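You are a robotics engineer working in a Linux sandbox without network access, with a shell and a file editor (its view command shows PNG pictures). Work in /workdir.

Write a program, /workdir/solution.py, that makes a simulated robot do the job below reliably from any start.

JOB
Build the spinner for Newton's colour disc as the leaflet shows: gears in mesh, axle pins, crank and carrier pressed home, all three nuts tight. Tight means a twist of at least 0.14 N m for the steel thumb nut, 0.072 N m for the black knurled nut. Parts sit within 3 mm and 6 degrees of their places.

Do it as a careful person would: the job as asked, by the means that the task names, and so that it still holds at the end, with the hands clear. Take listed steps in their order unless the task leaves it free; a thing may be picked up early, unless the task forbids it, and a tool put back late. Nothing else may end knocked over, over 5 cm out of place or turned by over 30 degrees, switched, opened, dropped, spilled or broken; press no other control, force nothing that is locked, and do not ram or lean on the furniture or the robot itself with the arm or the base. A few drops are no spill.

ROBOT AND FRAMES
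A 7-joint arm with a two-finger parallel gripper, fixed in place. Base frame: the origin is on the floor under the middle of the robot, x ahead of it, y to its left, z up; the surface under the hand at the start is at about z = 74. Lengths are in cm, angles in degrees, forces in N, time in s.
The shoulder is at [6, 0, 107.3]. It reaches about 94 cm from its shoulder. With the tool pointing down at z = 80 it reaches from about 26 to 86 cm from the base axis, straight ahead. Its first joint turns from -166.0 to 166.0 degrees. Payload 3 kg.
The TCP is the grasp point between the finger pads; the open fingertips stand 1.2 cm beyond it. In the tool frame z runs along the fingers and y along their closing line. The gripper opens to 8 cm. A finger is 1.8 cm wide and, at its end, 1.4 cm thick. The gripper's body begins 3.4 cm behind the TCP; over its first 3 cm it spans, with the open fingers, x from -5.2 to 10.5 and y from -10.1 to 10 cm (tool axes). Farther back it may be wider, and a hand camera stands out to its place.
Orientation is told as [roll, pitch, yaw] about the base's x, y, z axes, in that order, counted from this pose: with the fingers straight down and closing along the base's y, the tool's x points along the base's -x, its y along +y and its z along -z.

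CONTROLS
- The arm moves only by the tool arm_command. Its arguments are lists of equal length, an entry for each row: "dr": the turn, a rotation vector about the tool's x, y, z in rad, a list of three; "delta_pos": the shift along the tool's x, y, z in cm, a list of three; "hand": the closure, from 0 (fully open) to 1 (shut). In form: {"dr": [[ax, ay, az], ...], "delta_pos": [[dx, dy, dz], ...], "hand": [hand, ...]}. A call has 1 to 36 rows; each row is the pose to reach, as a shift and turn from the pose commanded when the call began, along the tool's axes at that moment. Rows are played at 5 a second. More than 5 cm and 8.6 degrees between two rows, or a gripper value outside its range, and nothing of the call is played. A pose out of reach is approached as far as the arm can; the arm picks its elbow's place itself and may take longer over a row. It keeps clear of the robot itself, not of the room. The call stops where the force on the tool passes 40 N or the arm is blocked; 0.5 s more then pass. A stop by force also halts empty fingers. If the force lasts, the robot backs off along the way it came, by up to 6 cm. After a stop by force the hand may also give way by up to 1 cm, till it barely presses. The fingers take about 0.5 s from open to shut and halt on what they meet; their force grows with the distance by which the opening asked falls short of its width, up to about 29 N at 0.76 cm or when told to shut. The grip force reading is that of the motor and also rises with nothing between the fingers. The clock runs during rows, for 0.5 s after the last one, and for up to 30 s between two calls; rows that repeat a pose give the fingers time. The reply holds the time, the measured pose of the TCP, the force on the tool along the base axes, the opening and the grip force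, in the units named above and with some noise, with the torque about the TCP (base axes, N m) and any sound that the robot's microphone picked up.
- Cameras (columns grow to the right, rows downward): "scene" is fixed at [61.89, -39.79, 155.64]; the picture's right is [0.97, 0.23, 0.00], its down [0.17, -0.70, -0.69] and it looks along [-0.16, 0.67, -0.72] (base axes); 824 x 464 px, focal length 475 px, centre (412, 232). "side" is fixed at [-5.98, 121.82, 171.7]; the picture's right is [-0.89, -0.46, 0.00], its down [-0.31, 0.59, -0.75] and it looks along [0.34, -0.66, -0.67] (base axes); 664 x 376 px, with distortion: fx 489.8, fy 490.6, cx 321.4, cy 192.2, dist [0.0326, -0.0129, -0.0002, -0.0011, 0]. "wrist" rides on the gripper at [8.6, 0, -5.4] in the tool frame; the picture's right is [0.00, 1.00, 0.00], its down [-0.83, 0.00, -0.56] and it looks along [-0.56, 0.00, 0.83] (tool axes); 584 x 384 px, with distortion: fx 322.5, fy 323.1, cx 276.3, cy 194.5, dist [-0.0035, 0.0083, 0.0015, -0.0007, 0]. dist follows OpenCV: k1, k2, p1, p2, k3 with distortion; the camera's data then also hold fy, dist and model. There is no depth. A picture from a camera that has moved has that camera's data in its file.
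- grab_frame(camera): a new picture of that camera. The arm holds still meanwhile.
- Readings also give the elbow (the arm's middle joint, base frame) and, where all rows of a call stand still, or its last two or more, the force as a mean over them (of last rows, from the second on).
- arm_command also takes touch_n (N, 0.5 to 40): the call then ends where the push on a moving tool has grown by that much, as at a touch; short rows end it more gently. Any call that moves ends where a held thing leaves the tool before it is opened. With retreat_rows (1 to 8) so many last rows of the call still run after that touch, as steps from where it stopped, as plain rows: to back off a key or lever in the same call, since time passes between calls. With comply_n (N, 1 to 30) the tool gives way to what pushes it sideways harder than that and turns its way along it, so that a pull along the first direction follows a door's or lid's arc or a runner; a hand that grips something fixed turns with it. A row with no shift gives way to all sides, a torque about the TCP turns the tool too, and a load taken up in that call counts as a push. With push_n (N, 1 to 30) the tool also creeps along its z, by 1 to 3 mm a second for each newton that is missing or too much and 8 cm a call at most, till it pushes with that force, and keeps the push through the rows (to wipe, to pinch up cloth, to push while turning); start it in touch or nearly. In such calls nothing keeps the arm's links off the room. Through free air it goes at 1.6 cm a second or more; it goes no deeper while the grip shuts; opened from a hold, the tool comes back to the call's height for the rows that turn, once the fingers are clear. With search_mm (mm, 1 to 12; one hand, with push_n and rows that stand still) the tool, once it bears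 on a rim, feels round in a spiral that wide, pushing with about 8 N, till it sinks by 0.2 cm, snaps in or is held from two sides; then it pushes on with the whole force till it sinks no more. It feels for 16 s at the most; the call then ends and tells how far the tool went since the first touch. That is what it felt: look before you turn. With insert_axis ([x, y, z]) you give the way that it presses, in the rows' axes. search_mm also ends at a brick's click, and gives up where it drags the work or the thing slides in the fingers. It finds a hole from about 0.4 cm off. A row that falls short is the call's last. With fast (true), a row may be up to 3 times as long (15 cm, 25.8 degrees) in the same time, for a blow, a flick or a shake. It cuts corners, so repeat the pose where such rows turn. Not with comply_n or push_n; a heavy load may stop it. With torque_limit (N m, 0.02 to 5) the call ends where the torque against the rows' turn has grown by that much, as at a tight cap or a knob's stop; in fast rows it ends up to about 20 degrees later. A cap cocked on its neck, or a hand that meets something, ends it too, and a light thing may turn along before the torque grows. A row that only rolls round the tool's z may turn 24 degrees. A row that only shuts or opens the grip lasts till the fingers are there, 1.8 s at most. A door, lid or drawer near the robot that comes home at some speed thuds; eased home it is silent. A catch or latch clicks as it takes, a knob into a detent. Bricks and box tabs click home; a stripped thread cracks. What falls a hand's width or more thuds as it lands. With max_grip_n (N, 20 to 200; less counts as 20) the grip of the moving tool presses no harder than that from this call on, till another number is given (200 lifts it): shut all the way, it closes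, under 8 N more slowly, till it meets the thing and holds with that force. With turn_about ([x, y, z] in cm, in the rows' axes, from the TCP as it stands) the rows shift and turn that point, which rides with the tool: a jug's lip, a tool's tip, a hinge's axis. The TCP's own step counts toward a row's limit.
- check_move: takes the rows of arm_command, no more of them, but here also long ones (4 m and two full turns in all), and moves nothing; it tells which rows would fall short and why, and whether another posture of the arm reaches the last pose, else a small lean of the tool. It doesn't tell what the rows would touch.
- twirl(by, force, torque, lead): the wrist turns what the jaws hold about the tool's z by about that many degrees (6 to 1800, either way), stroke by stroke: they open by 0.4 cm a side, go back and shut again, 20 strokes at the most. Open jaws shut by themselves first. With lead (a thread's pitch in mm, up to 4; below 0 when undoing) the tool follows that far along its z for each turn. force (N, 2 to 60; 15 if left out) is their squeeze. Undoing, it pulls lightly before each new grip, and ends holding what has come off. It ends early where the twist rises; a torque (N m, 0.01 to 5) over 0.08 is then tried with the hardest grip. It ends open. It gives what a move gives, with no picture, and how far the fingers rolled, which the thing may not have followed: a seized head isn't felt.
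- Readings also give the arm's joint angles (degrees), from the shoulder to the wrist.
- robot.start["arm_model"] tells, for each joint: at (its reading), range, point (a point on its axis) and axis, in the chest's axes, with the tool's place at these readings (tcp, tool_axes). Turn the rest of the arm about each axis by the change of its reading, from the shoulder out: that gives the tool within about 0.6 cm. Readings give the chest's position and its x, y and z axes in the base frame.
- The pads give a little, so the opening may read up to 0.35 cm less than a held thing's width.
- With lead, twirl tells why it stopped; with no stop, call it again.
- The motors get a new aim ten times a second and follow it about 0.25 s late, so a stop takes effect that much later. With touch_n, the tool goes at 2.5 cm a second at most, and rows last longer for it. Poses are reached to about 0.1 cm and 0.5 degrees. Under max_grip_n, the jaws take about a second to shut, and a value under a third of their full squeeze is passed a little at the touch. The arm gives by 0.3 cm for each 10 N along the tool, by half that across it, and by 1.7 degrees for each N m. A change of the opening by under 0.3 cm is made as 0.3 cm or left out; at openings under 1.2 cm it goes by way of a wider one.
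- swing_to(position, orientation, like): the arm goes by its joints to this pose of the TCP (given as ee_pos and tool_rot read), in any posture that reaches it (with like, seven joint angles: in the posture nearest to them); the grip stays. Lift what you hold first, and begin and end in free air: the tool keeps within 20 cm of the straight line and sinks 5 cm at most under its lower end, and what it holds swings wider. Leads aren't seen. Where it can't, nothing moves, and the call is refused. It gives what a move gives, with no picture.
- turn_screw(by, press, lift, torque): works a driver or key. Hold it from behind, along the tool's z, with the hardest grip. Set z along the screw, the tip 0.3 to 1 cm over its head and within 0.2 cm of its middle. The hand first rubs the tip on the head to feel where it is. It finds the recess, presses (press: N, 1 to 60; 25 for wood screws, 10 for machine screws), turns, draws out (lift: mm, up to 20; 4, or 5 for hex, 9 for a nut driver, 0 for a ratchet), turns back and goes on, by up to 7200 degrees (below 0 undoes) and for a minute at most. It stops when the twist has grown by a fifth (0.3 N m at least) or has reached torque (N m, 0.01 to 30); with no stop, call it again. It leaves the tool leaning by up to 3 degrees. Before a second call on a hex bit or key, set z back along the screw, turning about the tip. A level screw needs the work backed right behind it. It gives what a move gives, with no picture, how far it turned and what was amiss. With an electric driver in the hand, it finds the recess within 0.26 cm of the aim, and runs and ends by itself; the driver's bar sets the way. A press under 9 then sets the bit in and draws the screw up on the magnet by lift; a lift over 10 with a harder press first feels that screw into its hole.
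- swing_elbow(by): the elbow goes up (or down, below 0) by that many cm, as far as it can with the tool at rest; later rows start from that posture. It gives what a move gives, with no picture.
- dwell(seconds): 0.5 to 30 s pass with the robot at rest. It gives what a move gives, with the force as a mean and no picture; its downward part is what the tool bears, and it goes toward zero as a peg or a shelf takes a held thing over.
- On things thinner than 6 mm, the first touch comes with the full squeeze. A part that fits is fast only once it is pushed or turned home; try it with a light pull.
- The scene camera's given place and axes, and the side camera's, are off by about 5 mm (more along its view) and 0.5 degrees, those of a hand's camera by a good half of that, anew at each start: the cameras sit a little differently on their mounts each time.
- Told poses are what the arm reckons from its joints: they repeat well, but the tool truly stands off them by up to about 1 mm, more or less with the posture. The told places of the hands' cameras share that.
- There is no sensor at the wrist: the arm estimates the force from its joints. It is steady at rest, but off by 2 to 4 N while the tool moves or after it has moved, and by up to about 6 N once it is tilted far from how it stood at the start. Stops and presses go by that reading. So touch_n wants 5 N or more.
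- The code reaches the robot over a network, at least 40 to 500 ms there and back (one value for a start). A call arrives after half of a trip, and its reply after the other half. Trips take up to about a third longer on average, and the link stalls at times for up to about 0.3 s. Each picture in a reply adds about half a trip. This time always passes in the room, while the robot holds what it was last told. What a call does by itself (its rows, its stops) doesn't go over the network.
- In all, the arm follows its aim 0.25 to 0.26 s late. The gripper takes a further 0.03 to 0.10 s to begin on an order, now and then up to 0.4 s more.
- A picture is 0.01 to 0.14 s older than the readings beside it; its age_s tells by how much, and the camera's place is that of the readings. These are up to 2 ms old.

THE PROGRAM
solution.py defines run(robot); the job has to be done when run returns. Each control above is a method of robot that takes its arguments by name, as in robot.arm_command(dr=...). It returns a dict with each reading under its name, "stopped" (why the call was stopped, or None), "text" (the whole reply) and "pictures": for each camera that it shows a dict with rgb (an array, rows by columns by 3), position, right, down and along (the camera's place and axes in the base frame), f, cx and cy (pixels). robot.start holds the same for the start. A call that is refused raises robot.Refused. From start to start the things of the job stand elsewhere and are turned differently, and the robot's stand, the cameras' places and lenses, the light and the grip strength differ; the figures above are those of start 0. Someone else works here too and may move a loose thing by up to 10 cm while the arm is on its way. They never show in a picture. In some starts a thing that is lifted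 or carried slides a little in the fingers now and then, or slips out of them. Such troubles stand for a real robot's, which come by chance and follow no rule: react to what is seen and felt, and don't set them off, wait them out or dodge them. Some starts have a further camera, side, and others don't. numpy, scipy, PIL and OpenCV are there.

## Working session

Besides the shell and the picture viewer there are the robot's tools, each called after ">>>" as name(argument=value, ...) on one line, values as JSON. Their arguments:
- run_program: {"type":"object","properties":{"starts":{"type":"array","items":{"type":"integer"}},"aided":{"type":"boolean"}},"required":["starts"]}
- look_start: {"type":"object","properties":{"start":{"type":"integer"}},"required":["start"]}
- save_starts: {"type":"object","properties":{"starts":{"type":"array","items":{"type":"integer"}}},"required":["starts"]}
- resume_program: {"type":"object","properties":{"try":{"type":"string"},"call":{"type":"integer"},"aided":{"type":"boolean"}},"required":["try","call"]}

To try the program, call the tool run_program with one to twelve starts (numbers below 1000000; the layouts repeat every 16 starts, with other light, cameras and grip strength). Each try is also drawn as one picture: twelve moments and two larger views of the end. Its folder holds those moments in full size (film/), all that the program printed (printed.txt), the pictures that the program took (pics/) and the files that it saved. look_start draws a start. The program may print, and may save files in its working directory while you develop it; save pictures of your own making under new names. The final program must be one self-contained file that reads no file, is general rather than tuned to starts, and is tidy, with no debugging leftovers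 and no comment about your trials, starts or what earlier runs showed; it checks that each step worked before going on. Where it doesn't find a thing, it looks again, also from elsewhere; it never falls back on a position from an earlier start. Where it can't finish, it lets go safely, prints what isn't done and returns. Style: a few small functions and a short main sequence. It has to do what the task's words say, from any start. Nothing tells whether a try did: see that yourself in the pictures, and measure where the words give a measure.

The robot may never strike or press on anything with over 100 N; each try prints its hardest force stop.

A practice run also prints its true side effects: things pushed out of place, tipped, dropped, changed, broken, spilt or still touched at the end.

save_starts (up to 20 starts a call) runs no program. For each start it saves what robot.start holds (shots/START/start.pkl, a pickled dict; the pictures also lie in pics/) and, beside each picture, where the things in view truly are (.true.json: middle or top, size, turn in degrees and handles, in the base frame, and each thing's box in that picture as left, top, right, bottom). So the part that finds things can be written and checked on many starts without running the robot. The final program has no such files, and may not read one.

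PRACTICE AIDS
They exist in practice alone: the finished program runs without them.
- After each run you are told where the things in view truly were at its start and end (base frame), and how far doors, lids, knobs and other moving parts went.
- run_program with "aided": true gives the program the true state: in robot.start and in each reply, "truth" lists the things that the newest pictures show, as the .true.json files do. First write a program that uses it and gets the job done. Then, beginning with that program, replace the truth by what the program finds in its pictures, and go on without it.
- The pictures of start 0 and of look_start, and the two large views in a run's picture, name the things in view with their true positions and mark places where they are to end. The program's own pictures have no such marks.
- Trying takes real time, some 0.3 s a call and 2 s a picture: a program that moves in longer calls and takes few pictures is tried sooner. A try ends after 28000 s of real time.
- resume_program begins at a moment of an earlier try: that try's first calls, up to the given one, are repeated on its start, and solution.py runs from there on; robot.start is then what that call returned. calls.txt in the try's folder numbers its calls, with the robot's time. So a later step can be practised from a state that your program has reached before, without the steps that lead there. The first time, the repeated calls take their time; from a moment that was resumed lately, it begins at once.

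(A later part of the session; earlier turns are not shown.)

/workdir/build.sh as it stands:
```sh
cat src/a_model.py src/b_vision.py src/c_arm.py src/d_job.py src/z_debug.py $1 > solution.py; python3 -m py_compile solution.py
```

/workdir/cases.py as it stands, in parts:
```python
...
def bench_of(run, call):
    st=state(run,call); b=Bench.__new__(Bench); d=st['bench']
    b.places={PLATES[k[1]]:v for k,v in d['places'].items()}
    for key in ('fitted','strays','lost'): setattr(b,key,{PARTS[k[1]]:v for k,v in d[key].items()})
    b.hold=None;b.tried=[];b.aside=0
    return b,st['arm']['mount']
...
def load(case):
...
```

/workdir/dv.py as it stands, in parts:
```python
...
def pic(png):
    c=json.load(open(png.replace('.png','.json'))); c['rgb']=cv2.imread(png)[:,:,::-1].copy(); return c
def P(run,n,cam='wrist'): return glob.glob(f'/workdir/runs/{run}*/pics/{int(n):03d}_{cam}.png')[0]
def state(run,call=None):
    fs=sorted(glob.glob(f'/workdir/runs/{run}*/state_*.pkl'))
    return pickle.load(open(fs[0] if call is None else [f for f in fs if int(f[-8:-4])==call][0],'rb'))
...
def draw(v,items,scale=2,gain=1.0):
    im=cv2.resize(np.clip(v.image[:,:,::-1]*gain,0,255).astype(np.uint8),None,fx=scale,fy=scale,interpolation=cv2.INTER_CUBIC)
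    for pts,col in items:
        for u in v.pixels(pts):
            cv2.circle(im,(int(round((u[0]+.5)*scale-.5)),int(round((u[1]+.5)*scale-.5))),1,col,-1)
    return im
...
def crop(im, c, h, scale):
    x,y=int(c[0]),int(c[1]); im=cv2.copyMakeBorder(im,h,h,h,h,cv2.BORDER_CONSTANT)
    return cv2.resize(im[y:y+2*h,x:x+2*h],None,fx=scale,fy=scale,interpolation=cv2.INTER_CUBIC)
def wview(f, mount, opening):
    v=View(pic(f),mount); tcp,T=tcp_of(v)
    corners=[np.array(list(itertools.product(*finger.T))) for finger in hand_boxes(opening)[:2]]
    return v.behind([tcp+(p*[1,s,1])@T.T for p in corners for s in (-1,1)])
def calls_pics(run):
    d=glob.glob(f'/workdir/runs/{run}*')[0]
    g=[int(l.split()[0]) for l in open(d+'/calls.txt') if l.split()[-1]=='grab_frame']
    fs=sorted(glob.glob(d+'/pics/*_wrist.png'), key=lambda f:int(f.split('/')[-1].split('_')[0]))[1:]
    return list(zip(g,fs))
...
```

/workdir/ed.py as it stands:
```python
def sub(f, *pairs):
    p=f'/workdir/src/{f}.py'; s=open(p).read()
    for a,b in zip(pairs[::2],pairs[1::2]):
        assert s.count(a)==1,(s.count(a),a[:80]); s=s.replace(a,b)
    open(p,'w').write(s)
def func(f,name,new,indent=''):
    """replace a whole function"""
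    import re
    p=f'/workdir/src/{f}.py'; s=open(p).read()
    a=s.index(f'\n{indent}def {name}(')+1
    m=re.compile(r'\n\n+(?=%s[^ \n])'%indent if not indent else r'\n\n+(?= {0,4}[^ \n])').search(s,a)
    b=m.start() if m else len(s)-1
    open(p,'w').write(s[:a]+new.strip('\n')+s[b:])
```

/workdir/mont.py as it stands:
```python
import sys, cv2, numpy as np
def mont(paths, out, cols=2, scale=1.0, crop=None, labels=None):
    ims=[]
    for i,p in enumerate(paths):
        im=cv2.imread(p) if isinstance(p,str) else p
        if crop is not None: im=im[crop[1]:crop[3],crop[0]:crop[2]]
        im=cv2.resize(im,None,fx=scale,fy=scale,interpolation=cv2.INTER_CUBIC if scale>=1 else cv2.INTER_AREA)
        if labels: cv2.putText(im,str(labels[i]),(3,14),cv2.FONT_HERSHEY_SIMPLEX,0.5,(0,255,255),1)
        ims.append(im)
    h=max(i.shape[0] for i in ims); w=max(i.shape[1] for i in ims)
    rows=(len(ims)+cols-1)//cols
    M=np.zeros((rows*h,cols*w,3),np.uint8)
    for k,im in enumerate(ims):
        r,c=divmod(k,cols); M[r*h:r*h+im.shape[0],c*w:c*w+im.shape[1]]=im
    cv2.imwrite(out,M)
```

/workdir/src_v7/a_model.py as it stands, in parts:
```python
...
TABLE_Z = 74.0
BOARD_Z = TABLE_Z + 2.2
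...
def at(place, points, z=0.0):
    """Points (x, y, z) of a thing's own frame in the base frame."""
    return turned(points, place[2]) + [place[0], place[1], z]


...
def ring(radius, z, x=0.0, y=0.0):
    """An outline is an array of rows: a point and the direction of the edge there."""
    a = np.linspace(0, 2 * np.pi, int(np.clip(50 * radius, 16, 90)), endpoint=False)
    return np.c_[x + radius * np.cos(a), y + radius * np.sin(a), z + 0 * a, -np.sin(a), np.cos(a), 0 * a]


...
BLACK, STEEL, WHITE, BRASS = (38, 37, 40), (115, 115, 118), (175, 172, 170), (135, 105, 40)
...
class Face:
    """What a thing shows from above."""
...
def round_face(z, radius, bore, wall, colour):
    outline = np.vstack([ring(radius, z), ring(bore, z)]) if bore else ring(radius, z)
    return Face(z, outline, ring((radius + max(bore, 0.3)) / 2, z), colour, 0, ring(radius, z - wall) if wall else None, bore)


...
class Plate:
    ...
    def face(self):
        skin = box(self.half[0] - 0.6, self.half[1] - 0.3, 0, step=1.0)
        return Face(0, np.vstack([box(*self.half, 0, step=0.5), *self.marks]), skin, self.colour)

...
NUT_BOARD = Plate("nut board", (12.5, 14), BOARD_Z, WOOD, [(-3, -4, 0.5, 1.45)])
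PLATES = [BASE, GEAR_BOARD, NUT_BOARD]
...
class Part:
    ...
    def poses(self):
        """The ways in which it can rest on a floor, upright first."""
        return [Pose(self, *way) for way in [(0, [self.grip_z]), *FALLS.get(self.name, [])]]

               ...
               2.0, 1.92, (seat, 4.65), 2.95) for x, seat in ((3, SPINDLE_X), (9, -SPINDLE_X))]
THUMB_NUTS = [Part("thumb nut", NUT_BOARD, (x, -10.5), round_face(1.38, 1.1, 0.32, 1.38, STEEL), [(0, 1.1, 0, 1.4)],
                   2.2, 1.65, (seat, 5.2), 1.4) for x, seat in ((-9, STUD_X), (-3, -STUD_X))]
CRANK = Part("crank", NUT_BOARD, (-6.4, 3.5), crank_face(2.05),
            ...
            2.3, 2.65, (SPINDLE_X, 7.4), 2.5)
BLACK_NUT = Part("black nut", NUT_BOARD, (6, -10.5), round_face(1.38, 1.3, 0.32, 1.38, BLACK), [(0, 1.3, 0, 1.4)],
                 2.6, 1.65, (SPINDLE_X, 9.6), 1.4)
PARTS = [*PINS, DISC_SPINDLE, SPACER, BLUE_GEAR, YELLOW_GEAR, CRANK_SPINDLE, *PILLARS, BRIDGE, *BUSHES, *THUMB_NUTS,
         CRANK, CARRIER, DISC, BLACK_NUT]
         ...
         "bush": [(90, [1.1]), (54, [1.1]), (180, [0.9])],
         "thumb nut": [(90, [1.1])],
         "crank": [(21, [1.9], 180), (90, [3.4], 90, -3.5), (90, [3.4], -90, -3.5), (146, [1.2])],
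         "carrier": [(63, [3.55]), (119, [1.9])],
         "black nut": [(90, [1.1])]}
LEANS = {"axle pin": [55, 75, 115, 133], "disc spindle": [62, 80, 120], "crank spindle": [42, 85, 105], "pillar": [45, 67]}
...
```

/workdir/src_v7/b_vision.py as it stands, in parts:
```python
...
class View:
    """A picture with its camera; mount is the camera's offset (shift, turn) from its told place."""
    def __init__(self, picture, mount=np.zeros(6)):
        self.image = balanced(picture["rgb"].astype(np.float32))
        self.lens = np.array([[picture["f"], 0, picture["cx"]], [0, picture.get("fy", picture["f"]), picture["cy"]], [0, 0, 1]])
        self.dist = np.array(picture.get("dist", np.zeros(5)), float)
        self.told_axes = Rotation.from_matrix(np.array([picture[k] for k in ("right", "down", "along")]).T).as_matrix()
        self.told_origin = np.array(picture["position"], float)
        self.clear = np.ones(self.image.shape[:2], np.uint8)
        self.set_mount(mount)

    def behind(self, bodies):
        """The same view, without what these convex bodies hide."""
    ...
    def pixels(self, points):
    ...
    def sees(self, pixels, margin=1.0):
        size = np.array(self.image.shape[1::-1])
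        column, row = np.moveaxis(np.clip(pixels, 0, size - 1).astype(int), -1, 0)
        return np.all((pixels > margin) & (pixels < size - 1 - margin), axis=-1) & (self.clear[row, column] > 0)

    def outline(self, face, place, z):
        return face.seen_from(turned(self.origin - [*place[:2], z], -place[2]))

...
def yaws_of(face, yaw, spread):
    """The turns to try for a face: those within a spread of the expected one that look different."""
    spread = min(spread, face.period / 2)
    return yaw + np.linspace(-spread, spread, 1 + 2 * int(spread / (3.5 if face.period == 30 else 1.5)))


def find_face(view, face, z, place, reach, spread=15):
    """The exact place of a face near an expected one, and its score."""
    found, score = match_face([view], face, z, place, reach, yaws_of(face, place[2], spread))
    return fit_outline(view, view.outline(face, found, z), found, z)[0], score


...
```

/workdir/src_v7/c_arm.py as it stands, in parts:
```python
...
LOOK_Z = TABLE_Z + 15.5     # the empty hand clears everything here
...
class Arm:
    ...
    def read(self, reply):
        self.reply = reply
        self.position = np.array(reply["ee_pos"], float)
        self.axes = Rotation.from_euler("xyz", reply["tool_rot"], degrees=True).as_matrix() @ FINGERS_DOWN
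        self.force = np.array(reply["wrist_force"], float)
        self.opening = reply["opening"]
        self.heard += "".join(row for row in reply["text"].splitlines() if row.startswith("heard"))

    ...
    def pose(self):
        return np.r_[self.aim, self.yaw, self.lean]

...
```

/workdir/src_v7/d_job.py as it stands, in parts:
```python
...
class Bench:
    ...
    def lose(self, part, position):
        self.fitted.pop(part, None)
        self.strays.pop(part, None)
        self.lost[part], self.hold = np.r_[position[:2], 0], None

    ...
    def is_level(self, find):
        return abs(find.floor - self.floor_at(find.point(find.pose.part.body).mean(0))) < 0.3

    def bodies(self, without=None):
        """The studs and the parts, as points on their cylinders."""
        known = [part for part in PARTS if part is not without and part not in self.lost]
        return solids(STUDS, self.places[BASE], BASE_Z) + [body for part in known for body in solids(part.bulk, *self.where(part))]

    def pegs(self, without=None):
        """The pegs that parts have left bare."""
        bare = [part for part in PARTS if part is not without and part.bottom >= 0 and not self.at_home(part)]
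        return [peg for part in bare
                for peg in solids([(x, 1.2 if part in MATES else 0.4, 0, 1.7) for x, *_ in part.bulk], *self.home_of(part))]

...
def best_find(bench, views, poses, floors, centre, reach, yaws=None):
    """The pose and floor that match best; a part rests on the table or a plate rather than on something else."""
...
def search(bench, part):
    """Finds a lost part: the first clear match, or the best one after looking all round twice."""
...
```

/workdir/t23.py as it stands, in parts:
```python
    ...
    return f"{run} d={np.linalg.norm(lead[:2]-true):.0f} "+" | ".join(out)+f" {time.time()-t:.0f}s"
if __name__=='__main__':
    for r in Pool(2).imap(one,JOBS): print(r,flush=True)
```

View /workdir/v/m.png

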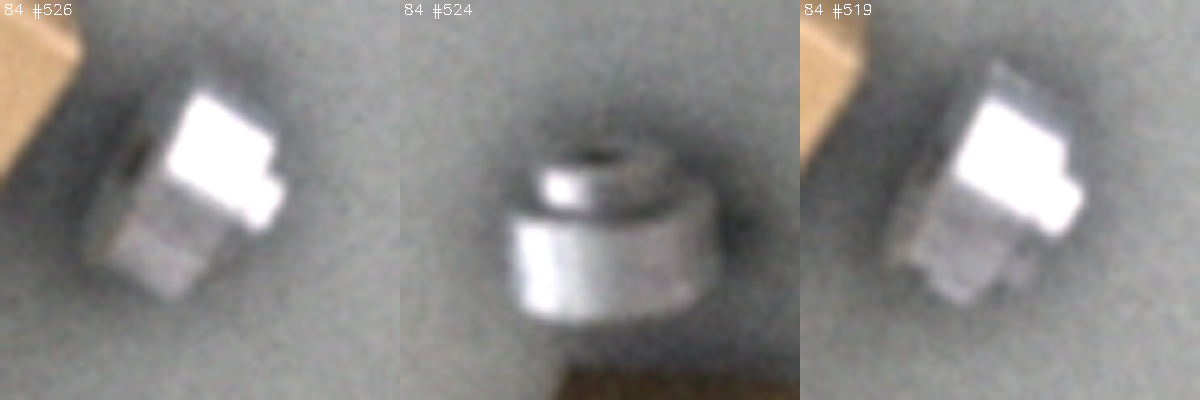

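```bash
cd /workdir && sh lg2.sh 025_start84 | grep -n "thumb nut\|TRUE" | head -30
```

```text
42:122 examine [59.42 25.6 201.] | 90: +0.00 0.78 | 45: +0.00 0.41 | 67: +0.00 0.48 TRUE [59.3, 25.7, 74.7] tilt 90 [68.0, 16.9, 78.5] tilt 0
48:132 examine [13.41 63.5 43.5] | 90: +2.20 0.73 | 45: +2.20 0.39 | 67: +0.90 0.57 TRUE [13.3, 63.5, 76.9] tilt 90 [68.0, 16.9, 78.5] tilt 0
54:142 examine [13.45 63.54 243.] | 90: +2.20 0.78 | 45: +0.00 0.41 | 67: +0.90 0.56 TRUE [13.3, 63.6, 76.9] tilt 90 [68.0, 16.9, 78.5] tilt 0
60:151 examine [21.04 66.69 49.5] | 90: +2.20 0.76 TRUE [21.0, 66.8, 76.9] tilt 90 [68.0, 16.9, 78.5] tilt 0
66:161 examine [13.3 63.41 262.5] | 90: +2.20 0.73 | 45: +0.00 0.38 | 67: +0.90 0.55 TRUE [13.3, 63.5, 76.9] tilt 90 [68.0, 16.9, 78.5] tilt 0
70:170 examine [13.27 61.08 0.] | 0: +2.20 0.69 TRUE [13.2, 61.2, 78.5] tilt 0 [68.0, 16.9, 78.5] tilt 0
98:234 examine [70.59 10.74 0.] | 0: +2.20 0.74 | 90: +2.20 0.27 | 54: +2.20 0.46 | 180: +2.20 0.62 TRUE [56.1, 42.4, 82.1] tilt 3 [70.6, 10.9, 76.9] tilt 0
104:246 == thumb nut #452 t=927.0
106:253 == thumb nut #463 t=944.2
109:260 examine [59.55 25.57 0.] | 0: +0.00 0.68 | 90: +0.00 0.30 TRUE [59.6, 25.7, 74.7] tilt 0 [62.6, 13.3, 76.9] tilt 0
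119:275 == thumb nut #501 t=1166.0
121:282 == thumb nut #513 t=1184.6
123:287 examine [53.79 21.55 126.] | 0: +0.00 0.30 | 90: +0.00 0.40 TRUE [60.5, 44.7, 82.6] tilt 0 [53.9, 21.3, 75.0] tilt 90
125:292 examine [53.71 21.4 133.5] | 0: +0.00 0.27 | 90: +0.00 0.37 TRUE [60.5, 44.7, 82.6] tilt 0 [53.9, 21.3, 75.0] tilt 90
127:301 examine [53.78 1.06 223.5] | 90: +0.45 0.33 TRUE [60.5, 44.7, 82.6] tilt 0 [53.9, 21.3, 75.0] tilt 90
129:327 examine [53.81 21.5 129.] | 0: +0.00 0.30 | 90: +0.00 0.32 TRUE [60.5, 44.7, 82.6] tilt 0 [53.9, 21.3, 75.0] tilt 90
134:376 examine [11.86 62.29 0.] | 0: +1.80 0.69 | 90: +2.20 0.33 TRUE [60.5, 44.7, 82.6] tilt 0 [11.8, 62.4, 76.9] tilt 180
151:405 examine [11.79 61.99 0.] | 0: +1.80 0.68 | 90: +2.20 0.31 TRUE [60.5, 44.7, 82.6] tilt 0 [11.7, 62.1, 76.9] tilt 180
157:415 examine [11.8 62.05 0.] | 0: +1.80 0.68 | 90: +2.20 0.29 TRUE [60.5, 44.7, 82.6] tilt 0 [11.7, 62.1, 76.9] tilt 180
163:425 examine [11.78 62.04 0.] | 0: +1.80 0.67 | 90: +2.20 0.31 TRUE [60.5, 44.7, 82.6] tilt 0 [11.7, 62.2, 76.9] tilt 180
169:435 examine [11.96 61.99 0.] | 0: +1.80 0.67 | 90: +2.20 0.31 TRUE [60.5, 44.7, 82.6] tilt 0 [11.9, 62.1, 76.9] tilt 180
176:446 MISHAP the thumb nut does not stay upright [11.75 62.07 91.5] 7.96 #831 t=2089.6
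177:447 == thumb nut #834 t=2097.7
184:461 examine [11.93 62. 0.] | 0: +1.80 0.70 | 90: +2.20 0.31 TRUE [60.5, 44.7, 82.6] tilt 0 [11.9, 62.1, 76.9] tilt 180
196:481 examine [11.82 61.96 0.] | 0: +1.80 0.71 | 90: +2.20 0.31 TRUE [60.5, 44.7, 82.6] tilt 0 [11.8, 62.0, 76.9] tilt 180
202:491 examine [11.77 61.99 0.] | 0: +1.80 0.69 | 90: +2.20 0.31 TRUE [60.5, 44.7, 82.6] tilt 0 [11.7, 62.1, 76.9] tilt 180
214:511 examine [11.93 61.94 0.] | 0: +1.80 0.68 | 90: +2.20 0.27 TRUE [60.5, 44.7, 82.6] tilt 0 [11.9, 62.1, 76.9] tilt 180
220:521 examine [13.46 63.31 0.] | 0: +1.80 0.64 | 90: +2.20 0.27 TRUE [60.5, 44.7, 82.6] tilt 0 [13.4, 63.4, 76.9] tilt 180
226:531 examine [11.81 61.91 0.] | 0: +1.80 0.69 | 90: +2.20 0.30 TRUE [60.5, 44.7, 82.6] tilt 0 [11.8, 62.0, 76.9] tilt 180
227:532 MISHAP the thumb nut does not stay upright [11.74 61.98 91.51] 7.98 #977 t=2466.2
```

```bash
cd /workdir && for d in runs/019_* runs/020_* runs/021_* runs/025_*; do awk -v d=$d '/^== /{p=$2" "$3} /examine/ && p ~ /black/ {print d, NR, substr($0,1,120)}' $d/log.txt; done | head -30; ls runs/025_start84 | head; grep -n "examine" runs/021_start64/log.txt | head -3
```

```text
runs/020_start61 259     examine [ 31.83  33.66 222.  ] | 0: +0.00 0.14 | 90: +0.00 0.23  TRUE 
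runs/020_start61 261     examine [ 39.38  27.07 135.  ] | 0: +0.00 0.12 | 90: +0.00 0.22  TRUE 
runs/020_start61 264     examine [53.31 16.79 46.5 ] | 0: +0.00 0.11 | 90: +0.00 0.19  TRUE 
runs/020_start61 266     examine [51.66 16.57  0.  ] | 0: +0.00 0.14 | 90: +0.00 0.13  TRUE 
runs/020_start61 273     examine [42.89 29.62 45.  ] | 0: +4.05 0.09 | 90: +0.00 0.04  TRUE 
runs/020_start61 275     examine [44.62 25.71 48.  ] | 0: +0.00 0.08 | 90: +0.00 0.15  TRUE 
runs/020_start61 277     examine [50.88 33.19  0.  ] | 0: +2.70 0.13 | 90: +3.15 0.12  TRUE 
runs/020_start61 279     examine [ 30.85  17.69 132.  ] | 0: +0.00 0.11 | 90: +0.00 0.17  TRUE 
runs/020_start61 281     examine [35.02 33.02  0.  ] | 0: +0.00 0.21 | 90: +0.00 0.12  TRUE 
runs/020_start61 283     examine [ 35.44  32.42 136.5 ] | 0: +0.00 0.15 | 90: +0.00 0.17  TRUE 
runs/020_start61 285     examine [53.39 16.69 46.5 ] | 0: +0.00 0.16 | 90: +0.00 0.20  TRUE 
runs/020_start61 287     examine [ 49.72   3.87 132.  ] | 0: +3.60 0.18 | 90: +0.00 0.19  TRUE 
runs/020_start61 291     examine [ 65.42  49.92 117.  ] | 0: +0.00 0.06 | 90: +0.00 0.07  TRUE 
runs/021_start68 325     examine [63.14 19.5   0.  ] | 0: +2.20 0.82 | 90: +2.20 0.31  TRUE 
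runs/021_start78 279     examine [67.15 12.96  0.  ] | 0: +2.20 0.77 | 90: +1.80 0.34  TRUE 
runs/025_start83 396     examine [50.96 40.34  0.  ] | 0: +2.70 0.58 | 90: +2.20 0.28  TRUE 
runs/025_start83 406     examine [66.17 18.21  0.  ] | 0: +2.20 0.80 | 90: +2.20 0.29  TRUE 
calls.txt
film
film.png
log.txt
pics
printed.txt
solution.py
state_0026.pkl
state_0050.pkl
state_0070.pkl
20:    examine [26.9  42.45 15.  ] | 0: +0.00 0.59 | 100: +0.00 0.13  TRUE [26.9, 42.4, 78.7] tilt 0
36:    examine [ 36.09  46.97 213.  ] | 0: +1.80 0.14 | 96: +0.00 0.20  TRUE [16.3, 59.9, 78.0] tilt 0 [33.1, 44.3, 76.3] tilt 131
39:    examine [ 19.38  30.17 135.  ] | 0: +0.00 0.16 | 96: +0.00 0.18  TRUE [16.3, 59.9, 78.0] tilt 0 [33.1, 44.3, 76.3] tilt 131
```

```bash
cd /workdir && cat > t25.py <<'E'
from dv import *
run='025_start82'
st=state(run); m=st['arm']['mount']; pl={PLATES[k[1]]:v for k,v in st['bench']['places'].items()}
out=[]
for run in ('025_start83','025_start85','025_start87','025_start84'):
  st=state(run); m=st['arm']['mount']; pl={PLATES[k[1]]:v for k,v in st['bench']['places'].items()}
  p=at(pl[NUT_BOARD],[6,-10.5,0.7],BOARD_Z)
  for c,f in calls_pics(run)[:120]:
    v=View(pic(f),m); u=v.pixels([p])[0]; d=v.origin-p
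    if v.sees(u[None],30)[0] and np.linalg.norm(d)<40: out.append((d[2]/np.linalg.norm(d)+np.linalg.norm(d)/100,run,c,v,u,np.linalg.norm(d)))
ims=[]
for s,run,c,v,u,d in sorted(out,key=lambda t:t[0])[:4]:
    r=int(2.5*322/d*1.3); im=crop(np.clip(v.image[:,:,::-1]*2.0,0,255).astype(np.uint8),u,r,150/r); cv2.putText(im,f'{run[-2:]} #{c} {s:.2f}',(3,14),0,0.5,(255,255,255)); ims.append(cv2.resize(im,(300,300)))
cv2.imwrite('v/m.png',np.hstack(ims))
E
python3 t25.py
```

```text
(no output)
```

View /workdir/v/m.png

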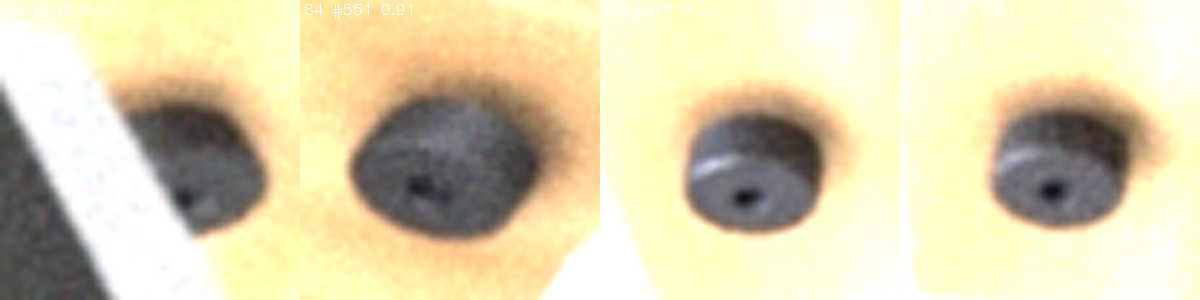

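```bash
cd /workdir && cat > t25.py <<'E'
from dv import *
rows=[]
for part in (BLACK_NUT,THUMB_NUTS[1]):
  out=[]
  for run in ('025_start83','025_start85','025_start87','025_start84'):
    st=state(run); m=st['arm']['mount']; pl={PLATES[k[1]]:v for k,v in st['bench']['places'].items()}
    p=at(pl[NUT_BOARD],[*part.home,0.7],BOARD_Z)
    for c,f in calls_pics(run)[:60]:
      v=View(pic(f),m); u=v.pixels([p])[0]; d=v.origin-p
      if v.sees(u[None],30)[0] and np.linalg.norm(d)<40: out.append((d[2]/np.linalg.norm(d)+np.linalg.norm(d)/100,run,c,v,u,np.linalg.norm(d),p))
  ims=[]
  for s,run,c,v,u,d,p in sorted(out,key=lambda t:t[0])[:4]:
    top=Face(1.38,part.face.outline,part.face.skin,part.face.colour)
    pl,sc=find_face(v,top,BOARD_Z,np.r_[p[:2],0],0.6)
    R=part.bulk[-1][1]
    im=draw(v,[(at(pl,ring(R,z)[::2,:3],BOARD_Z),col) for z,col in ((1.38,(0,255,0)),(0.4,(0,0,255)),(0,(255,0,0)))],8,1.6 if part is BLACK_NUT else 1)
    r=int(2.2*322/d*1.3*8); im=crop(im,u*8,r,160/r); cv2.putText(im,f'{run[-2:]} #{c} {sc:.2f}',(3,14),0,0.5,(255,255,255)); ims.append(cv2.resize(im,(320,320)))
  rows.append(np.hstack(ims))
cv2.imwrite('v/m.png',np.vstack(rows))
E
python3 t25.py
```

```text
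(no output)
```

View /workdir/v/m.png

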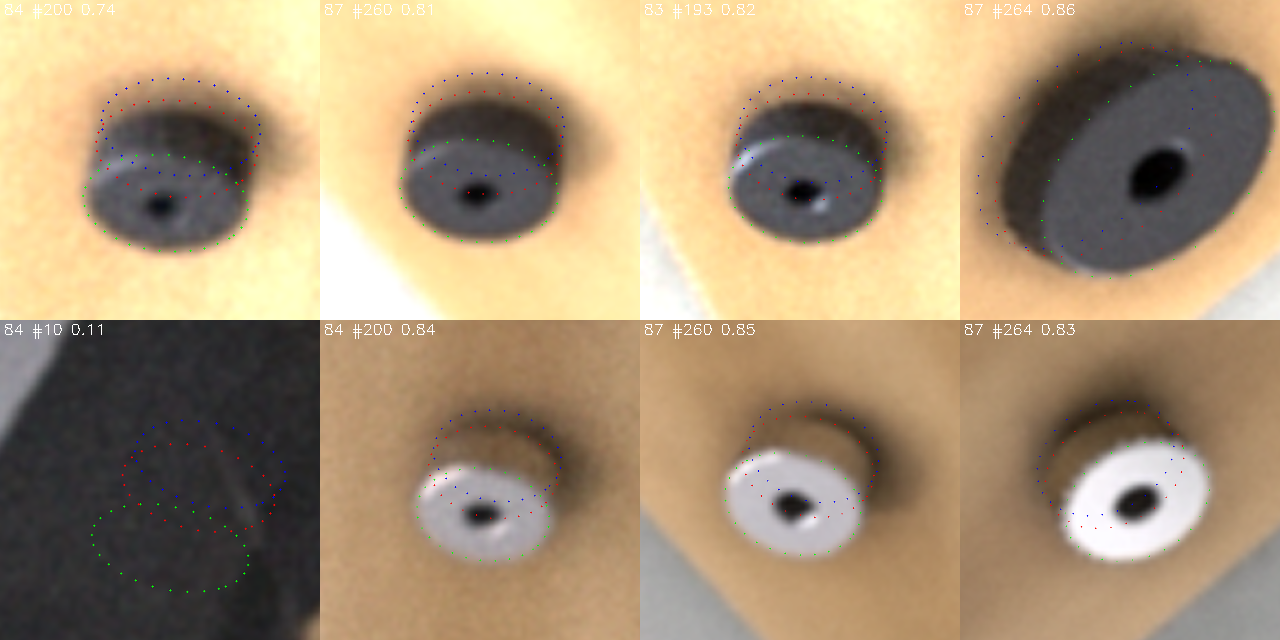

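```bash
cd /workdir && cat > exams.py <<'E'
"""labelled close looks (examine) of the dev runs"""
from cases import *
import re,ast
def exams(run):
    d=glob.glob(f'/workdir/runs/{run}*')[0]; m=state(run)['arm']['mount']; close=[]
    for c,f in calls_pics(run):
        j=json.load(open(f.replace('.png','.json')))
        A=np.array([j[k] for k in('right','down','along')]).T; C=np.array([[0,1,0],[-0.8315,0,-0.5556],[-0.5556,0,0.8315]]).T
        tcp=np.array(j['position'])-(A@C.T)@np.array([8.6,0,-5.4])
        if abs(tcp[2]-LOOK_Z-2)<0.3: close.append((c,f,tcp))
    out=[];k=0;call=None;name=None
    for n,l in enumerate(open(d+'/log.txt'),1):
        if l.startswith('== '): call=int(l.split('#')[1].split()[0]); name=l[3:].split(' #')[0]
        if ' SEARCH ' in l: name=re.search(r'SEARCH (.*?) \[',l).group(1)
        if l.strip().startswith('examine'):
            tri=close[k:k+3];k+=3
            place=np.array([float(x) for x in re.search(r'\[(.*?)\]',l).group(1).split()])
            true=[(ast.literal_eval(a),int(b)) for a,b in re.findall(r'(\[[^\]]*\]) tilt (\d+)',l)]
            out.append(dict(run=run,line=n,call=call,name=name,place=place,true=true,tri=tri,text=l.strip()))
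    return out if k==len(close) else print('mismatch',run,k,len(close)) or out
def setup(e):
    call=e['call'] or int(sorted(glob.glob(f"/workdir/runs/{e['run']}*/state_*.pkl"))[0][-8:-4])
    bench,m=bench_of(e['run'],call)
    part=next(p for p in PARTS if p.name==e['name'] and p not in bench.fitted); bench.lose(part,np.zeros(2))
    H=bench.bodies(part)+bench.pegs(part)
    return bench,part,[wview(f,m,8.0).behind(H) for _,f,_ in e['tri']]
if __name__=='__main__':
    import os
    all_=[]
    for d in sorted(glob.glob('runs/02[15]_start*')): all_+=exams(os.path.basename(d))
    pickle.dump(all_,open('exams.pkl','wb'))
    from collections import Counter
    c=Counter()
    for e in all_:
        near=[t for t in e['true'] if np.linalg.norm(np.array(t[0][:2])-e['place'][:2])<(3.5 if e['name'] not in('bush','thumb nut','spacer') else 1.5)]
        c[e['name'],near[0][1] if near else None]+=1
    for k in sorted(c,key=str): print(k,c[k],end='; ')
E
python3 exams.py
```

```text
mismatch 021_start68 42 43
mismatch 021_start69 6 7
mismatch 021_start75 33 34
mismatch 021_start78 15 16
mismatch 021_start79 51 52
mismatch 025_start80 33 34
mismatch 025_start81 12 13
mismatch 025_start82 18 19
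mismatch 025_start87 6 8
mismatch 025_start88 42 43Traceback (most recent call last):
  File "/workdir/exams.py", line 30, in <module>
    for d in sorted(glob.glob('runs/02[15]_start*')): all_+=exams(os.path.basename(d))
                                                            ~~~~~^^^^^^^^^^^^^^^^^^^^^
  File "/workdir/exams.py", line 5, in exams
    d=glob.glob(f'/workdir/runs/{run}*')[0]; m=state(run)['arm']['mount']; close=[]
                                               ~~~~~^^^^^
  File "/workdir/dv.py", line 14, in state
    return pickle.load(open(fs[0] if call is None else [f for f in fs if int(f[-8:-4])==call][0],'rb'))
                            ~~^^^
IndexError: list index out of range
```

```bash
cd /workdir && sh lg2.sh 025_start81 | tail -42 | cut -c1-190
```

```text
161 way up -106.16 120.0 True
162 lift merit 22 cost 0 turn -30
163 scoop [0. 0.05 0.49] 1.86 of 2.0 yaw 121 lean 0 #298 t=531.1
165 lay [22.59 63.31 77.54] 140.03 1.86 merit 65 margin 5.0
166 lower [-0.06 -0.03 1.44] [-1.4 0.7 0.2] #301 t=542.1 touch
170 examine [22.26 63.22 0.] | 0: +1.80 0.67 | 90: +1.35 0.29 | 54: +1.35 0.48 | 180: +2.20 0.64 TRUE [22.4, 63.3, 76.9] tilt 180 [82.9, 14.2, 76.9] tilt 0
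171 way up 22.77 120.0 True
172 scoop [0.02 0. 0.02] 1.86 of 2.0 yaw 120 lean 45 #320 t=584.0
174 set down False [22.55 63.42 77.8] yaw -30 lean -45 1.86 [-7.71]
179 examine [23.13 64.34 0.] | 0: +2.20 0.46 | 90: +2.20 0.43 | 54: +1.35 0.45 | 180: +2.20 0.35 TRUE [23.1, 64.2, 77.1] tilt 90 [82.9, 14.2, 76.9] tilt 0
181 MISS 1.33 #342 t=643.1
182 MISHAP the fingers missed their hold [23.39 64.4 78.08] 1.33 #342 t=643.1
183 == bush #345 t=647.0
185 MISS 1.33 #354 t=660.8
186 MISHAP the fingers missed their hold [23.72 64.53 78.14] 1.33 #354 t=660.8
187 == bush #357 t=664.3
189 MISS 1.33 #366 t=677.0
190 MISHAP the fingers missed their hold [24.06 64.71 78.11] 1.33 #366 t=677.0
191 == bush #369 t=680.7
193 MISS 1.33 #374 t=690.1
194 MISHAP the fingers missed their hold [24.42 64.66 78.1] 1.33 #374 t=690.1
195 == bush #377 t=693.8
197 MISS 1.33 #382 t=704.3
198 MISHAP the fingers missed their hold [24.48 64.52 78.08] 1.33 #382 t=704.3
199 == bush #385 t=708.2
203 in hand [-0. 0.19] rise -0.09 turn 0.00 score 0.24 open 1.9
205 lower [0.08 0.05 2.85] [-2. -0.4 0.1] #401 t=737.6 touch
206 search [-2.1 -1.3 7.2] #402 t=755.0 went: [0.2, 0.19, 0.0]
207 lower [0.01 0.08 2.83] [-2.3 0.5 -1.2] #408 t=761.6 touch
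208 search [0.9 -0.1 7.6] #409 t=778.9 went: [-0.39, -0.33, 0.02]
209 MISHAP the part does not enter [53.58 35.72 86.57] 1.9 #412 t=782.1
210 == bush #413 t=784.5
212 in hand [-0. 0.19] rise -0.19 turn 0.00 score 0.23 open 1.9
214 lower [0.12 0.08 2.63] [-0.6 0.2 0.6] #422 t=795.8 touch
215 search [-2.1 -0.6 8.3] #423 t=813.1 went: [0.19, 0.21, 0.01]
216 lower [0.08 0.05 2.65] [-2.2 0.6 1.1] #429 t=819.8 touch
217 search [-1.4 0.2 9.4] #430 t=837.1 went: [0.44, -0.32, -0.01]
218 MISHAP the part does not enter [53.63 35.8 86.6] 1.9 #435 t=842.2
219 NOT DONE the part does not enter
221 set down False [22.57 63.4 78.42] yaw 45 lean 0 1.9 [25.19]
222 lower [0.03 0.07 -0.33] [-1.2 -0.1 2.] #440 t=855.1
223 END [] #445 t=862.4
```

```bash
cd /workdir && python3 - <<'E'
s=open('exams.py').read()
s=s.replace("    out=[];k=0;call=None;name=None\n","""    good=[];i=0
    while i+2<len(close):
        if all(np.linalg.norm((close[i+j][2]-close[i][2])[:2])<0.5 for j in (1,2)) and close[i+2][0]-close[i][0]<12: good+=close[i:i+3]; i+=3
        else: i+=1
    close=good
    out=[];k=0;call=None;name=None
""")
s=s.replace("for d in sorted(glob.glob('runs/02[15]_start*')): all_+=exams(os.path.basename(d))","for d in sorted(glob.glob('runs/02[15]_start*')):\n        if glob.glob(d+'/state*'): all_+=exams(os.path.basename(d))")
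open('exams.py','w').write(s)
E
python3 exams.py
```

```text
('axle pin', 131) 2; ('axle pin', 64) 1; ('axle pin', 95) 1; ('axle pin', 96) 28; ('axle pin', None) 53; ('black nut', None) 4; ('blue gear', 0) 1; ('bridge', 0) 8; ('bridge', 11) 1; ('bush', 0) 13; ('bush', 180) 2; ('bush', 90) 8; ('bush', None) 22; ('carrier', None) 4; ('colour disc', 0) 2; ('colour disc', 14) 1; ('colour disc', 21) 1; ('crank spindle', 127) 4; ('crank spindle', 61) 4; ('crank', None) 82; ('disc spindle', 0) 6; ('disc spindle', 100) 10; ('disc spindle', 101) 1; ('disc spindle', 102) 1; ('disc spindle', 106) 2; ('disc spindle', 130) 2; ('disc spindle', None) 21; ('pillar', 0) 7; ('pillar', 180) 2; ('pillar', 90) 16; ('pillar', None) 1; ('spacer', 0) 2; ('spacer', 180) 1; ('thumb nut', 0) 8; ('thumb nut', 180) 23; ('thumb nut', 90) 8; ('thumb nut', None) 86; ('yellow gear', 0) 2; ('yellow gear', 17) 1; 
```

```bash
cd /workdir && python3 - <<'E'
from ed import *
f='src/a_model.py'
sub(f,'''round_face(1.38, 1.1, 0.32, 1.38, STEEL), [(0, 1.1, 0, 1.4)],
                   2.2, 1.65''','''round_face(1.38, 1.1, 0.32, 1.38, STEEL), [(0, 0.65, 0, 0.4), (0, 1.1, 0.4, 1.4)],
                   2.2, 1.65''',
'''round_face(1.38, 1.3, 0.32, 1.38, BLACK), [(0, 1.3, 0, 1.4)],''','''round_face(1.38, 1.3, 0.32, 1.38, BLACK), [(0, 0.65, 0, 0.4), (0, 1.3, 0.4, 1.4)],''',
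'''"thumb nut": [(90, [1.1])],''','''"thumb nut": [(90, [1.0]), (180, [0.9])],''',
'''"black nut": [(90, [1.1])]}''','''"black nut": [(90, [1.0]), (180, [0.9])]}''')
E
cat > t26.py <<'E'
from exams import *
import sys
E=pickle.load(open('exams.pkl','rb'))
def label(e):
    near=[t for t in e['true'] if np.linalg.norm(np.array(t[0][:2])-e['place'][:2])<1.5]
    return near[0] if near else None
rows=[]
for name in ('bush','thumb nut'):
  seen=set()
  for e in E:
    t=label(e)
    if e['name']==name and t and t[1]==90 and (e['run'],round(t[0][0]),round(t[0][1])) not in seen and len(seen)<3:
        seen.add((e['run'],round(t[0][0]),round(t[0][1])))
        bench,part,views=setup(e); pose=part.poses[1]; floor=t[0][2]-pose.lift
        floor=min((74,76.2,76.7),key=lambda z:abs(z-floor))
        f=best_find(bench,views,[pose],[floor],np.r_[t[0][:2],0],1.0); ims=[]
        for v in views:
            im=draw(v,[(at(f.place,v.outline(pose,f.place,floor)[:,:3],floor),(0,255,0))],6,1.3)
            p=np.array(t[0]); r=int(2*322/np.linalg.norm(v.origin-p)*6); im=cv2.resize(crop(im,v.pixels([p])[0]*6,r,1),(210,210))
            cv2.putText(im,f"{e['run'][-2:]} {f.score:.2f} {best_find(bench,[v],[pose],[floor],f.place,0.1,[f.place[2]]).score:.2f}",(3,14),0,0.5,(255,255,255)); ims.append(im)
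        rows.append(np.hstack(ims))
while len(rows)%2: rows.append(rows[0]*0)
cv2.imwrite('v/m.png',np.vstack([np.hstack(rows[i:i+2]) for i in range(0,len(rows),2)]))
E
python3 t26.py
```

```text
Traceback (most recent call last):
  File "<stdin>", line 3, in <module>
  File "/workdir/ed.py", line 2, in sub
    p=f'/workdir/src/{f}.py'; s=open(p).read()
                                ~~~~^^^
FileNotFoundError: [Errno 2] No such file or directory: '/workdir/src/src/a_model.py.py'
```

View /workdir/v/m.png

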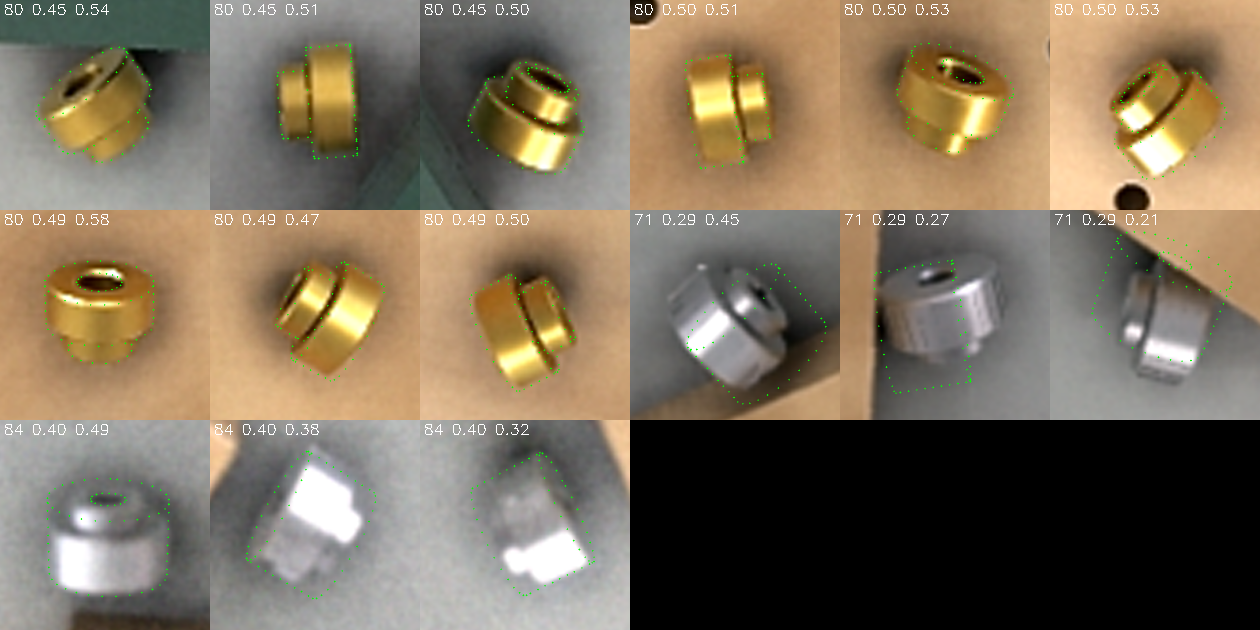

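```bash
cd /workdir && python3 - <<'E'
from ed import *
f='a_model'
sub(f,'''round_face(1.38, 1.1, 0.32, 1.38, STEEL), [(0, 1.1, 0, 1.4)],
                   2.2, 1.65''','''round_face(1.38, 1.1, 0.32, 1.38, STEEL), [(0, 0.6, 0, 0.45), (0, 1.08, 0.45, 1.4)],
                   2.2, 1.65''',
'''round_face(1.38, 1.3, 0.32, 1.38, BLACK), [(0, 1.3, 0, 1.4)],''','''round_face(1.38, 1.3, 0.32, 1.38, BLACK), [(0, 0.6, 0, 0.45), (0, 1.28, 0.45, 1.4)],''',
'''"thumb nut": [(90, [1.1])],''','''"thumb nut": [(90, [1.0]), (180, [0.9])],''',
'''"black nut": [(90, [1.1])]}''','''"black nut": [(90, [1.0]), (180, [0.9])]}''')
E
python3 t26.py
```

```text
(no output)
```

View /workdir/v/m.png

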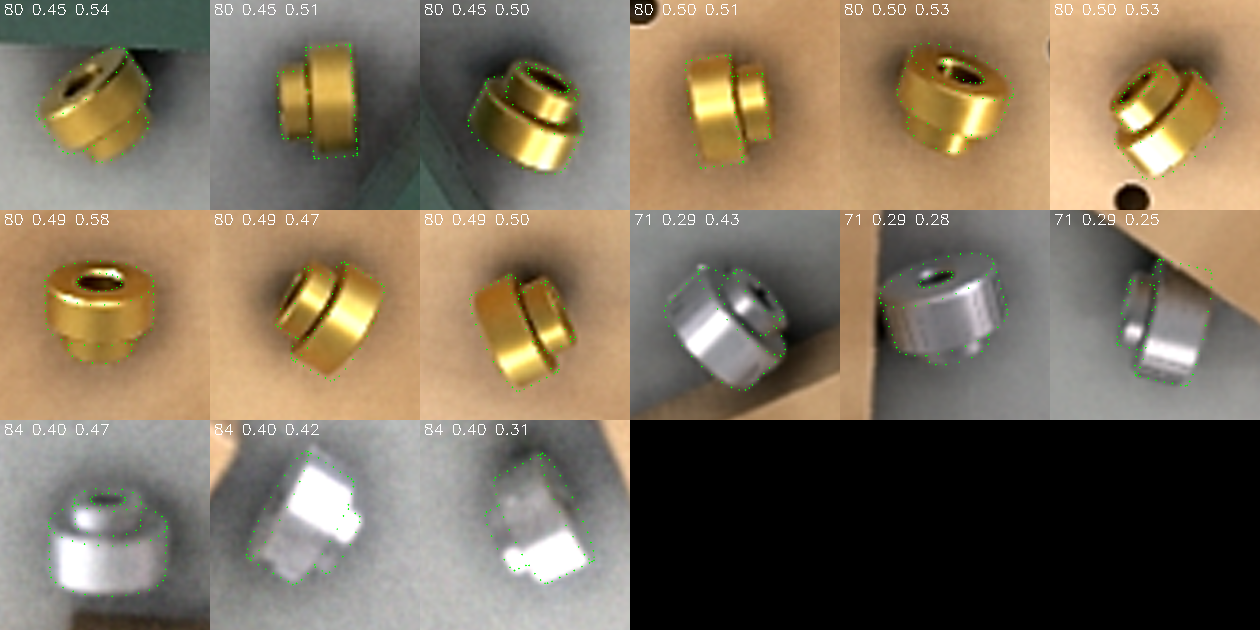

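```bash
cd /workdir && cat > t27.py <<'E'
from exams import *
from multiprocessing import Pool
import sys
cv2.setNumThreads(1)
def LOG(*a): pass
import dv; dv.LOG=LOG
E=pickle.load(open('exams.pkl','rb'))
def label(e):
    near=[t for t in e['true'] if np.linalg.norm(np.array(t[0][:2])-e['tri'][0][2][:2])<4]
    return near[0] if near else None
floors=TABLE_Z+np.array([0,0.45,0.9,1.35,1.8,2.2,2.7,3.15,3.6,4.05])
def one(e):
    bench,part,views=setup(e); lead=np.r_[e['place'][:2],0]; out={}
    for pose in part.poses:
        place=best_find(bench,views,[pose],floors[[0,3,5,7]],lead,2.5).place
        fs=[best_find(bench,views,[pose],[z],place,1,yaws_of(pose,place[2],4.5)) for z in floors]
        out[pose.tip]=[(f.floor-74,f.score,bench.is_level(f)) for f in fs]
    return e['run'],e['line'],e['name'],label(e),out
jobs=[];seen=set()
for e in E:
    if e['name'] in sys.argv[1:]:
        t=label(e); key=(e['run'],e['name'],t and t[1],*np.round(e['place'][:2]/2))
        if key not in seen: seen.add(key); jobs.append(e)
if __name__=='__main__':
    res=Pool(2).map(one,jobs); pickle.dump(res,open('t27.pkl','wb'))
    for run,line,name,t,out in sorted(res,key=lambda r:(r[2],-1 if r[3] is None else r[3][1])):
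        lv={k:max([s for z,s,l in v if l],default=0) for k,v in out.items()}; al={k:max(s for z,s,l in v) for k,v in out.items()}
        if t or max(al.values())>0.27: print(run[-2:],line,name,t and t[1],' | '.join(f"{k}: {lv[k]:.2f}"+(f" ({al[k]:.2f})" if al[k]>lv[k]+.01 else "") for k in out))
    print(len(res))
E
time python3 t27.py bush "thumb nut" "black nut"
```

```text
68 325 black nut None 0: 0.82 | 90: 0.25 (0.27) | 180: 0.56
78 279 black nut None 0: 0.77 | 90: 0.25 (0.27) | 180: 0.52
83 396 black nut None 0: 0.58 | 90: 0.20 (0.21) | 180: 0.42
83 406 black nut None 0: 0.80 | 90: 0.25 (0.27) | 180: 0.55
65 142 bush None 0: 0.64 | 90: 0.29 | 54: 0.46 | 180: 0.69
65 152 bush None 0: 0.65 | 90: 0.27 | 54: 0.46 | 180: 0.68
80 196 bush None 0: 0.16 (0.32) | 90: 0.19 (0.25) | 54: 0.16 (0.29) | 180: 0.16 (0.24)
83 183 bush None 0: 0.15 (0.29) | 90: 0.08 (0.24) | 54: 0.15 (0.25) | 180: 0.18 (0.21)
83 191 bush None 0: 0.18 (0.42) | 90: 0.23 (0.31) | 54: 0.24 (0.33) | 180: 0.21 (0.26)
95 445 bush None 0: 0.13 (0.30) | 90: 0.12 (0.23) | 54: 0.15 (0.28) | 180: 0.16 (0.21)
68 207 bush 0 0: 0.76 | 90: 0.26 | 54: 0.46 | 180: 0.59
68 228 bush 0 0: 0.78 | 90: 0.31 | 54: 0.50 | 180: 0.61
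75 190 bush 0 0: 0.76 | 90: 0.27 | 54: 0.49 | 180: 0.65
78 167 bush 0 0: 0.76 | 90: 0.28 | 54: 0.57 | 180: 0.62
80 172 bush 0 0: 0.80 | 90: 0.31 | 54: 0.49 | 180: 0.61
80 230 bush 0 0: 0.69 | 90: 0.29 | 54: 0.46 | 180: 0.58
83 278 bush 0 0: 0.62 | 90: 0.27 | 54: 0.47 (0.48) | 180: 0.56
84 234 bush 0 0: 0.73 | 90: 0.28 | 54: 0.47 | 180: 0.61
87 151 bush 0 0: 0.77 | 90: 0.30 | 54: 0.47 | 180: 0.63
88 316 bush 0 0: 0.75 | 90: 0.31 | 54: 0.49 | 180: 0.67
95 421 bush 0 0: 0.81 | 90: 0.31 | 54: 0.51 | 180: 0.70
95 450 bush 0 0: 0.69 | 90: 0.29 | 54: 0.44 | 180: 0.40 (0.47)
95 479 bush 0 0: 0.69 | 90: 0.28 | 54: 0.47 (0.48) | 180: 0.60
80 201 bush 90 0: 0.33 | 90: 0.48 | 54: 0.33 | 180: 0.26 (0.30)
80 211 bush 90 0: 0.37 (0.42) | 90: 0.49 | 54: 0.35 (0.36) | 180: 0.32
80 221 bush 90 0: 0.35 (0.43) | 90: 0.51 | 54: 0.34 | 180: 0.32
81 179 bush 90 0: 0.45 (0.49) | 90: 0.43 | 54: 0.38 (0.44) | 180: 0.35 (0.38)
83 178 bush 90 0: 0.38 | 90: 0.40 | 54: 0.38 | 180: 0.29 (0.32)
83 269 bush 90 0: 0.38 (0.43) | 90: 0.47 | 54: 0.33 (0.35) | 180: 0.32 (0.35)
95 460 bush 90 0: 0.44 (0.49) | 90: 0.49 | 54: 0.38 | 180: 0.33 (0.41)
81 160 bush 180 0: 0.65 | 90: 0.28 | 54: 0.42 | 180: 0.70
81 170 bush 180 0: 0.59 (0.67) | 90: 0.26 (0.27) | 54: 0.37 (0.48) | 180: 0.64
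71 184 thumb nut None 0: 0.17 | 90: 0.31 | 180: 0.17 (0.20)
71 244 thumb nut None 0: 0.21 | 90: 0.30 | 180: 0.17 (0.19)
71 283 thumb nut None 0: 0.17 (0.20) | 90: 0.29 | 180: 0.15 (0.17)
84 317 thumb nut None 0: 0.31 | 90: 0.37 | 180: 0.30
84 385 thumb nut None 0: 0.54 (0.66) | 90: 0.26 | 180: 0.60
68 247 thumb nut 0 0: 0.69 | 90: 0.27 | 180: 0.55
71 168 thumb nut 0 0: 0.77 | 90: 0.29 | 180: 0.47 (0.48)
84 260 thumb nut 0 0: 0.69 | 90: 0.31 | 180: 0.55
84 362 thumb nut 0 0: 0.08 | 90: 0.18 | 180: 0.09
84 367 thumb nut 0 0: 0.04 (0.10) | 90: 0.15 | 180: 0.07 (0.08)
85 200 thumb nut 0 0: 0.65 | 90: 0.30 | 180: 0.51
86 195 thumb nut 0 0: 0.70 | 90: 0.27 | 180: 0.50
87 190 thumb nut 0 0: 0.69 | 90: 0.29 | 180: 0.53
88 377 thumb nut 0 0: 0.69 (0.74) | 90: 0.27 | 180: 0.47
95 521 thumb nut 0 0: 0.72 | 90: 0.28 | 180: 0.50
71 177 thumb nut 90 0: 0.23 (0.25) | 90: 0.31 | 180: 0.24 (0.27)
71 215 thumb nut 90 0: 0.23 (0.25) | 90: 0.31 | 180: 0.23 (0.29)
71 295 thumb nut 90 0: 0.24 | 90: 0.31 | 180: 0.26 (0.28)
84 287 thumb nut 90 0: 0.30 | 90: 0.44 | 180: 0.31
84 376 thumb nut 180 0: 0.55 (0.69) | 90: 0.26 (0.28) | 180: 0.60
84 521 thumb nut 180 0: 0.53 (0.64) | 90: 0.27 | 180: 0.59
110
real	9m21.918s
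user	15m39.501s
sys	0m1.378s
```

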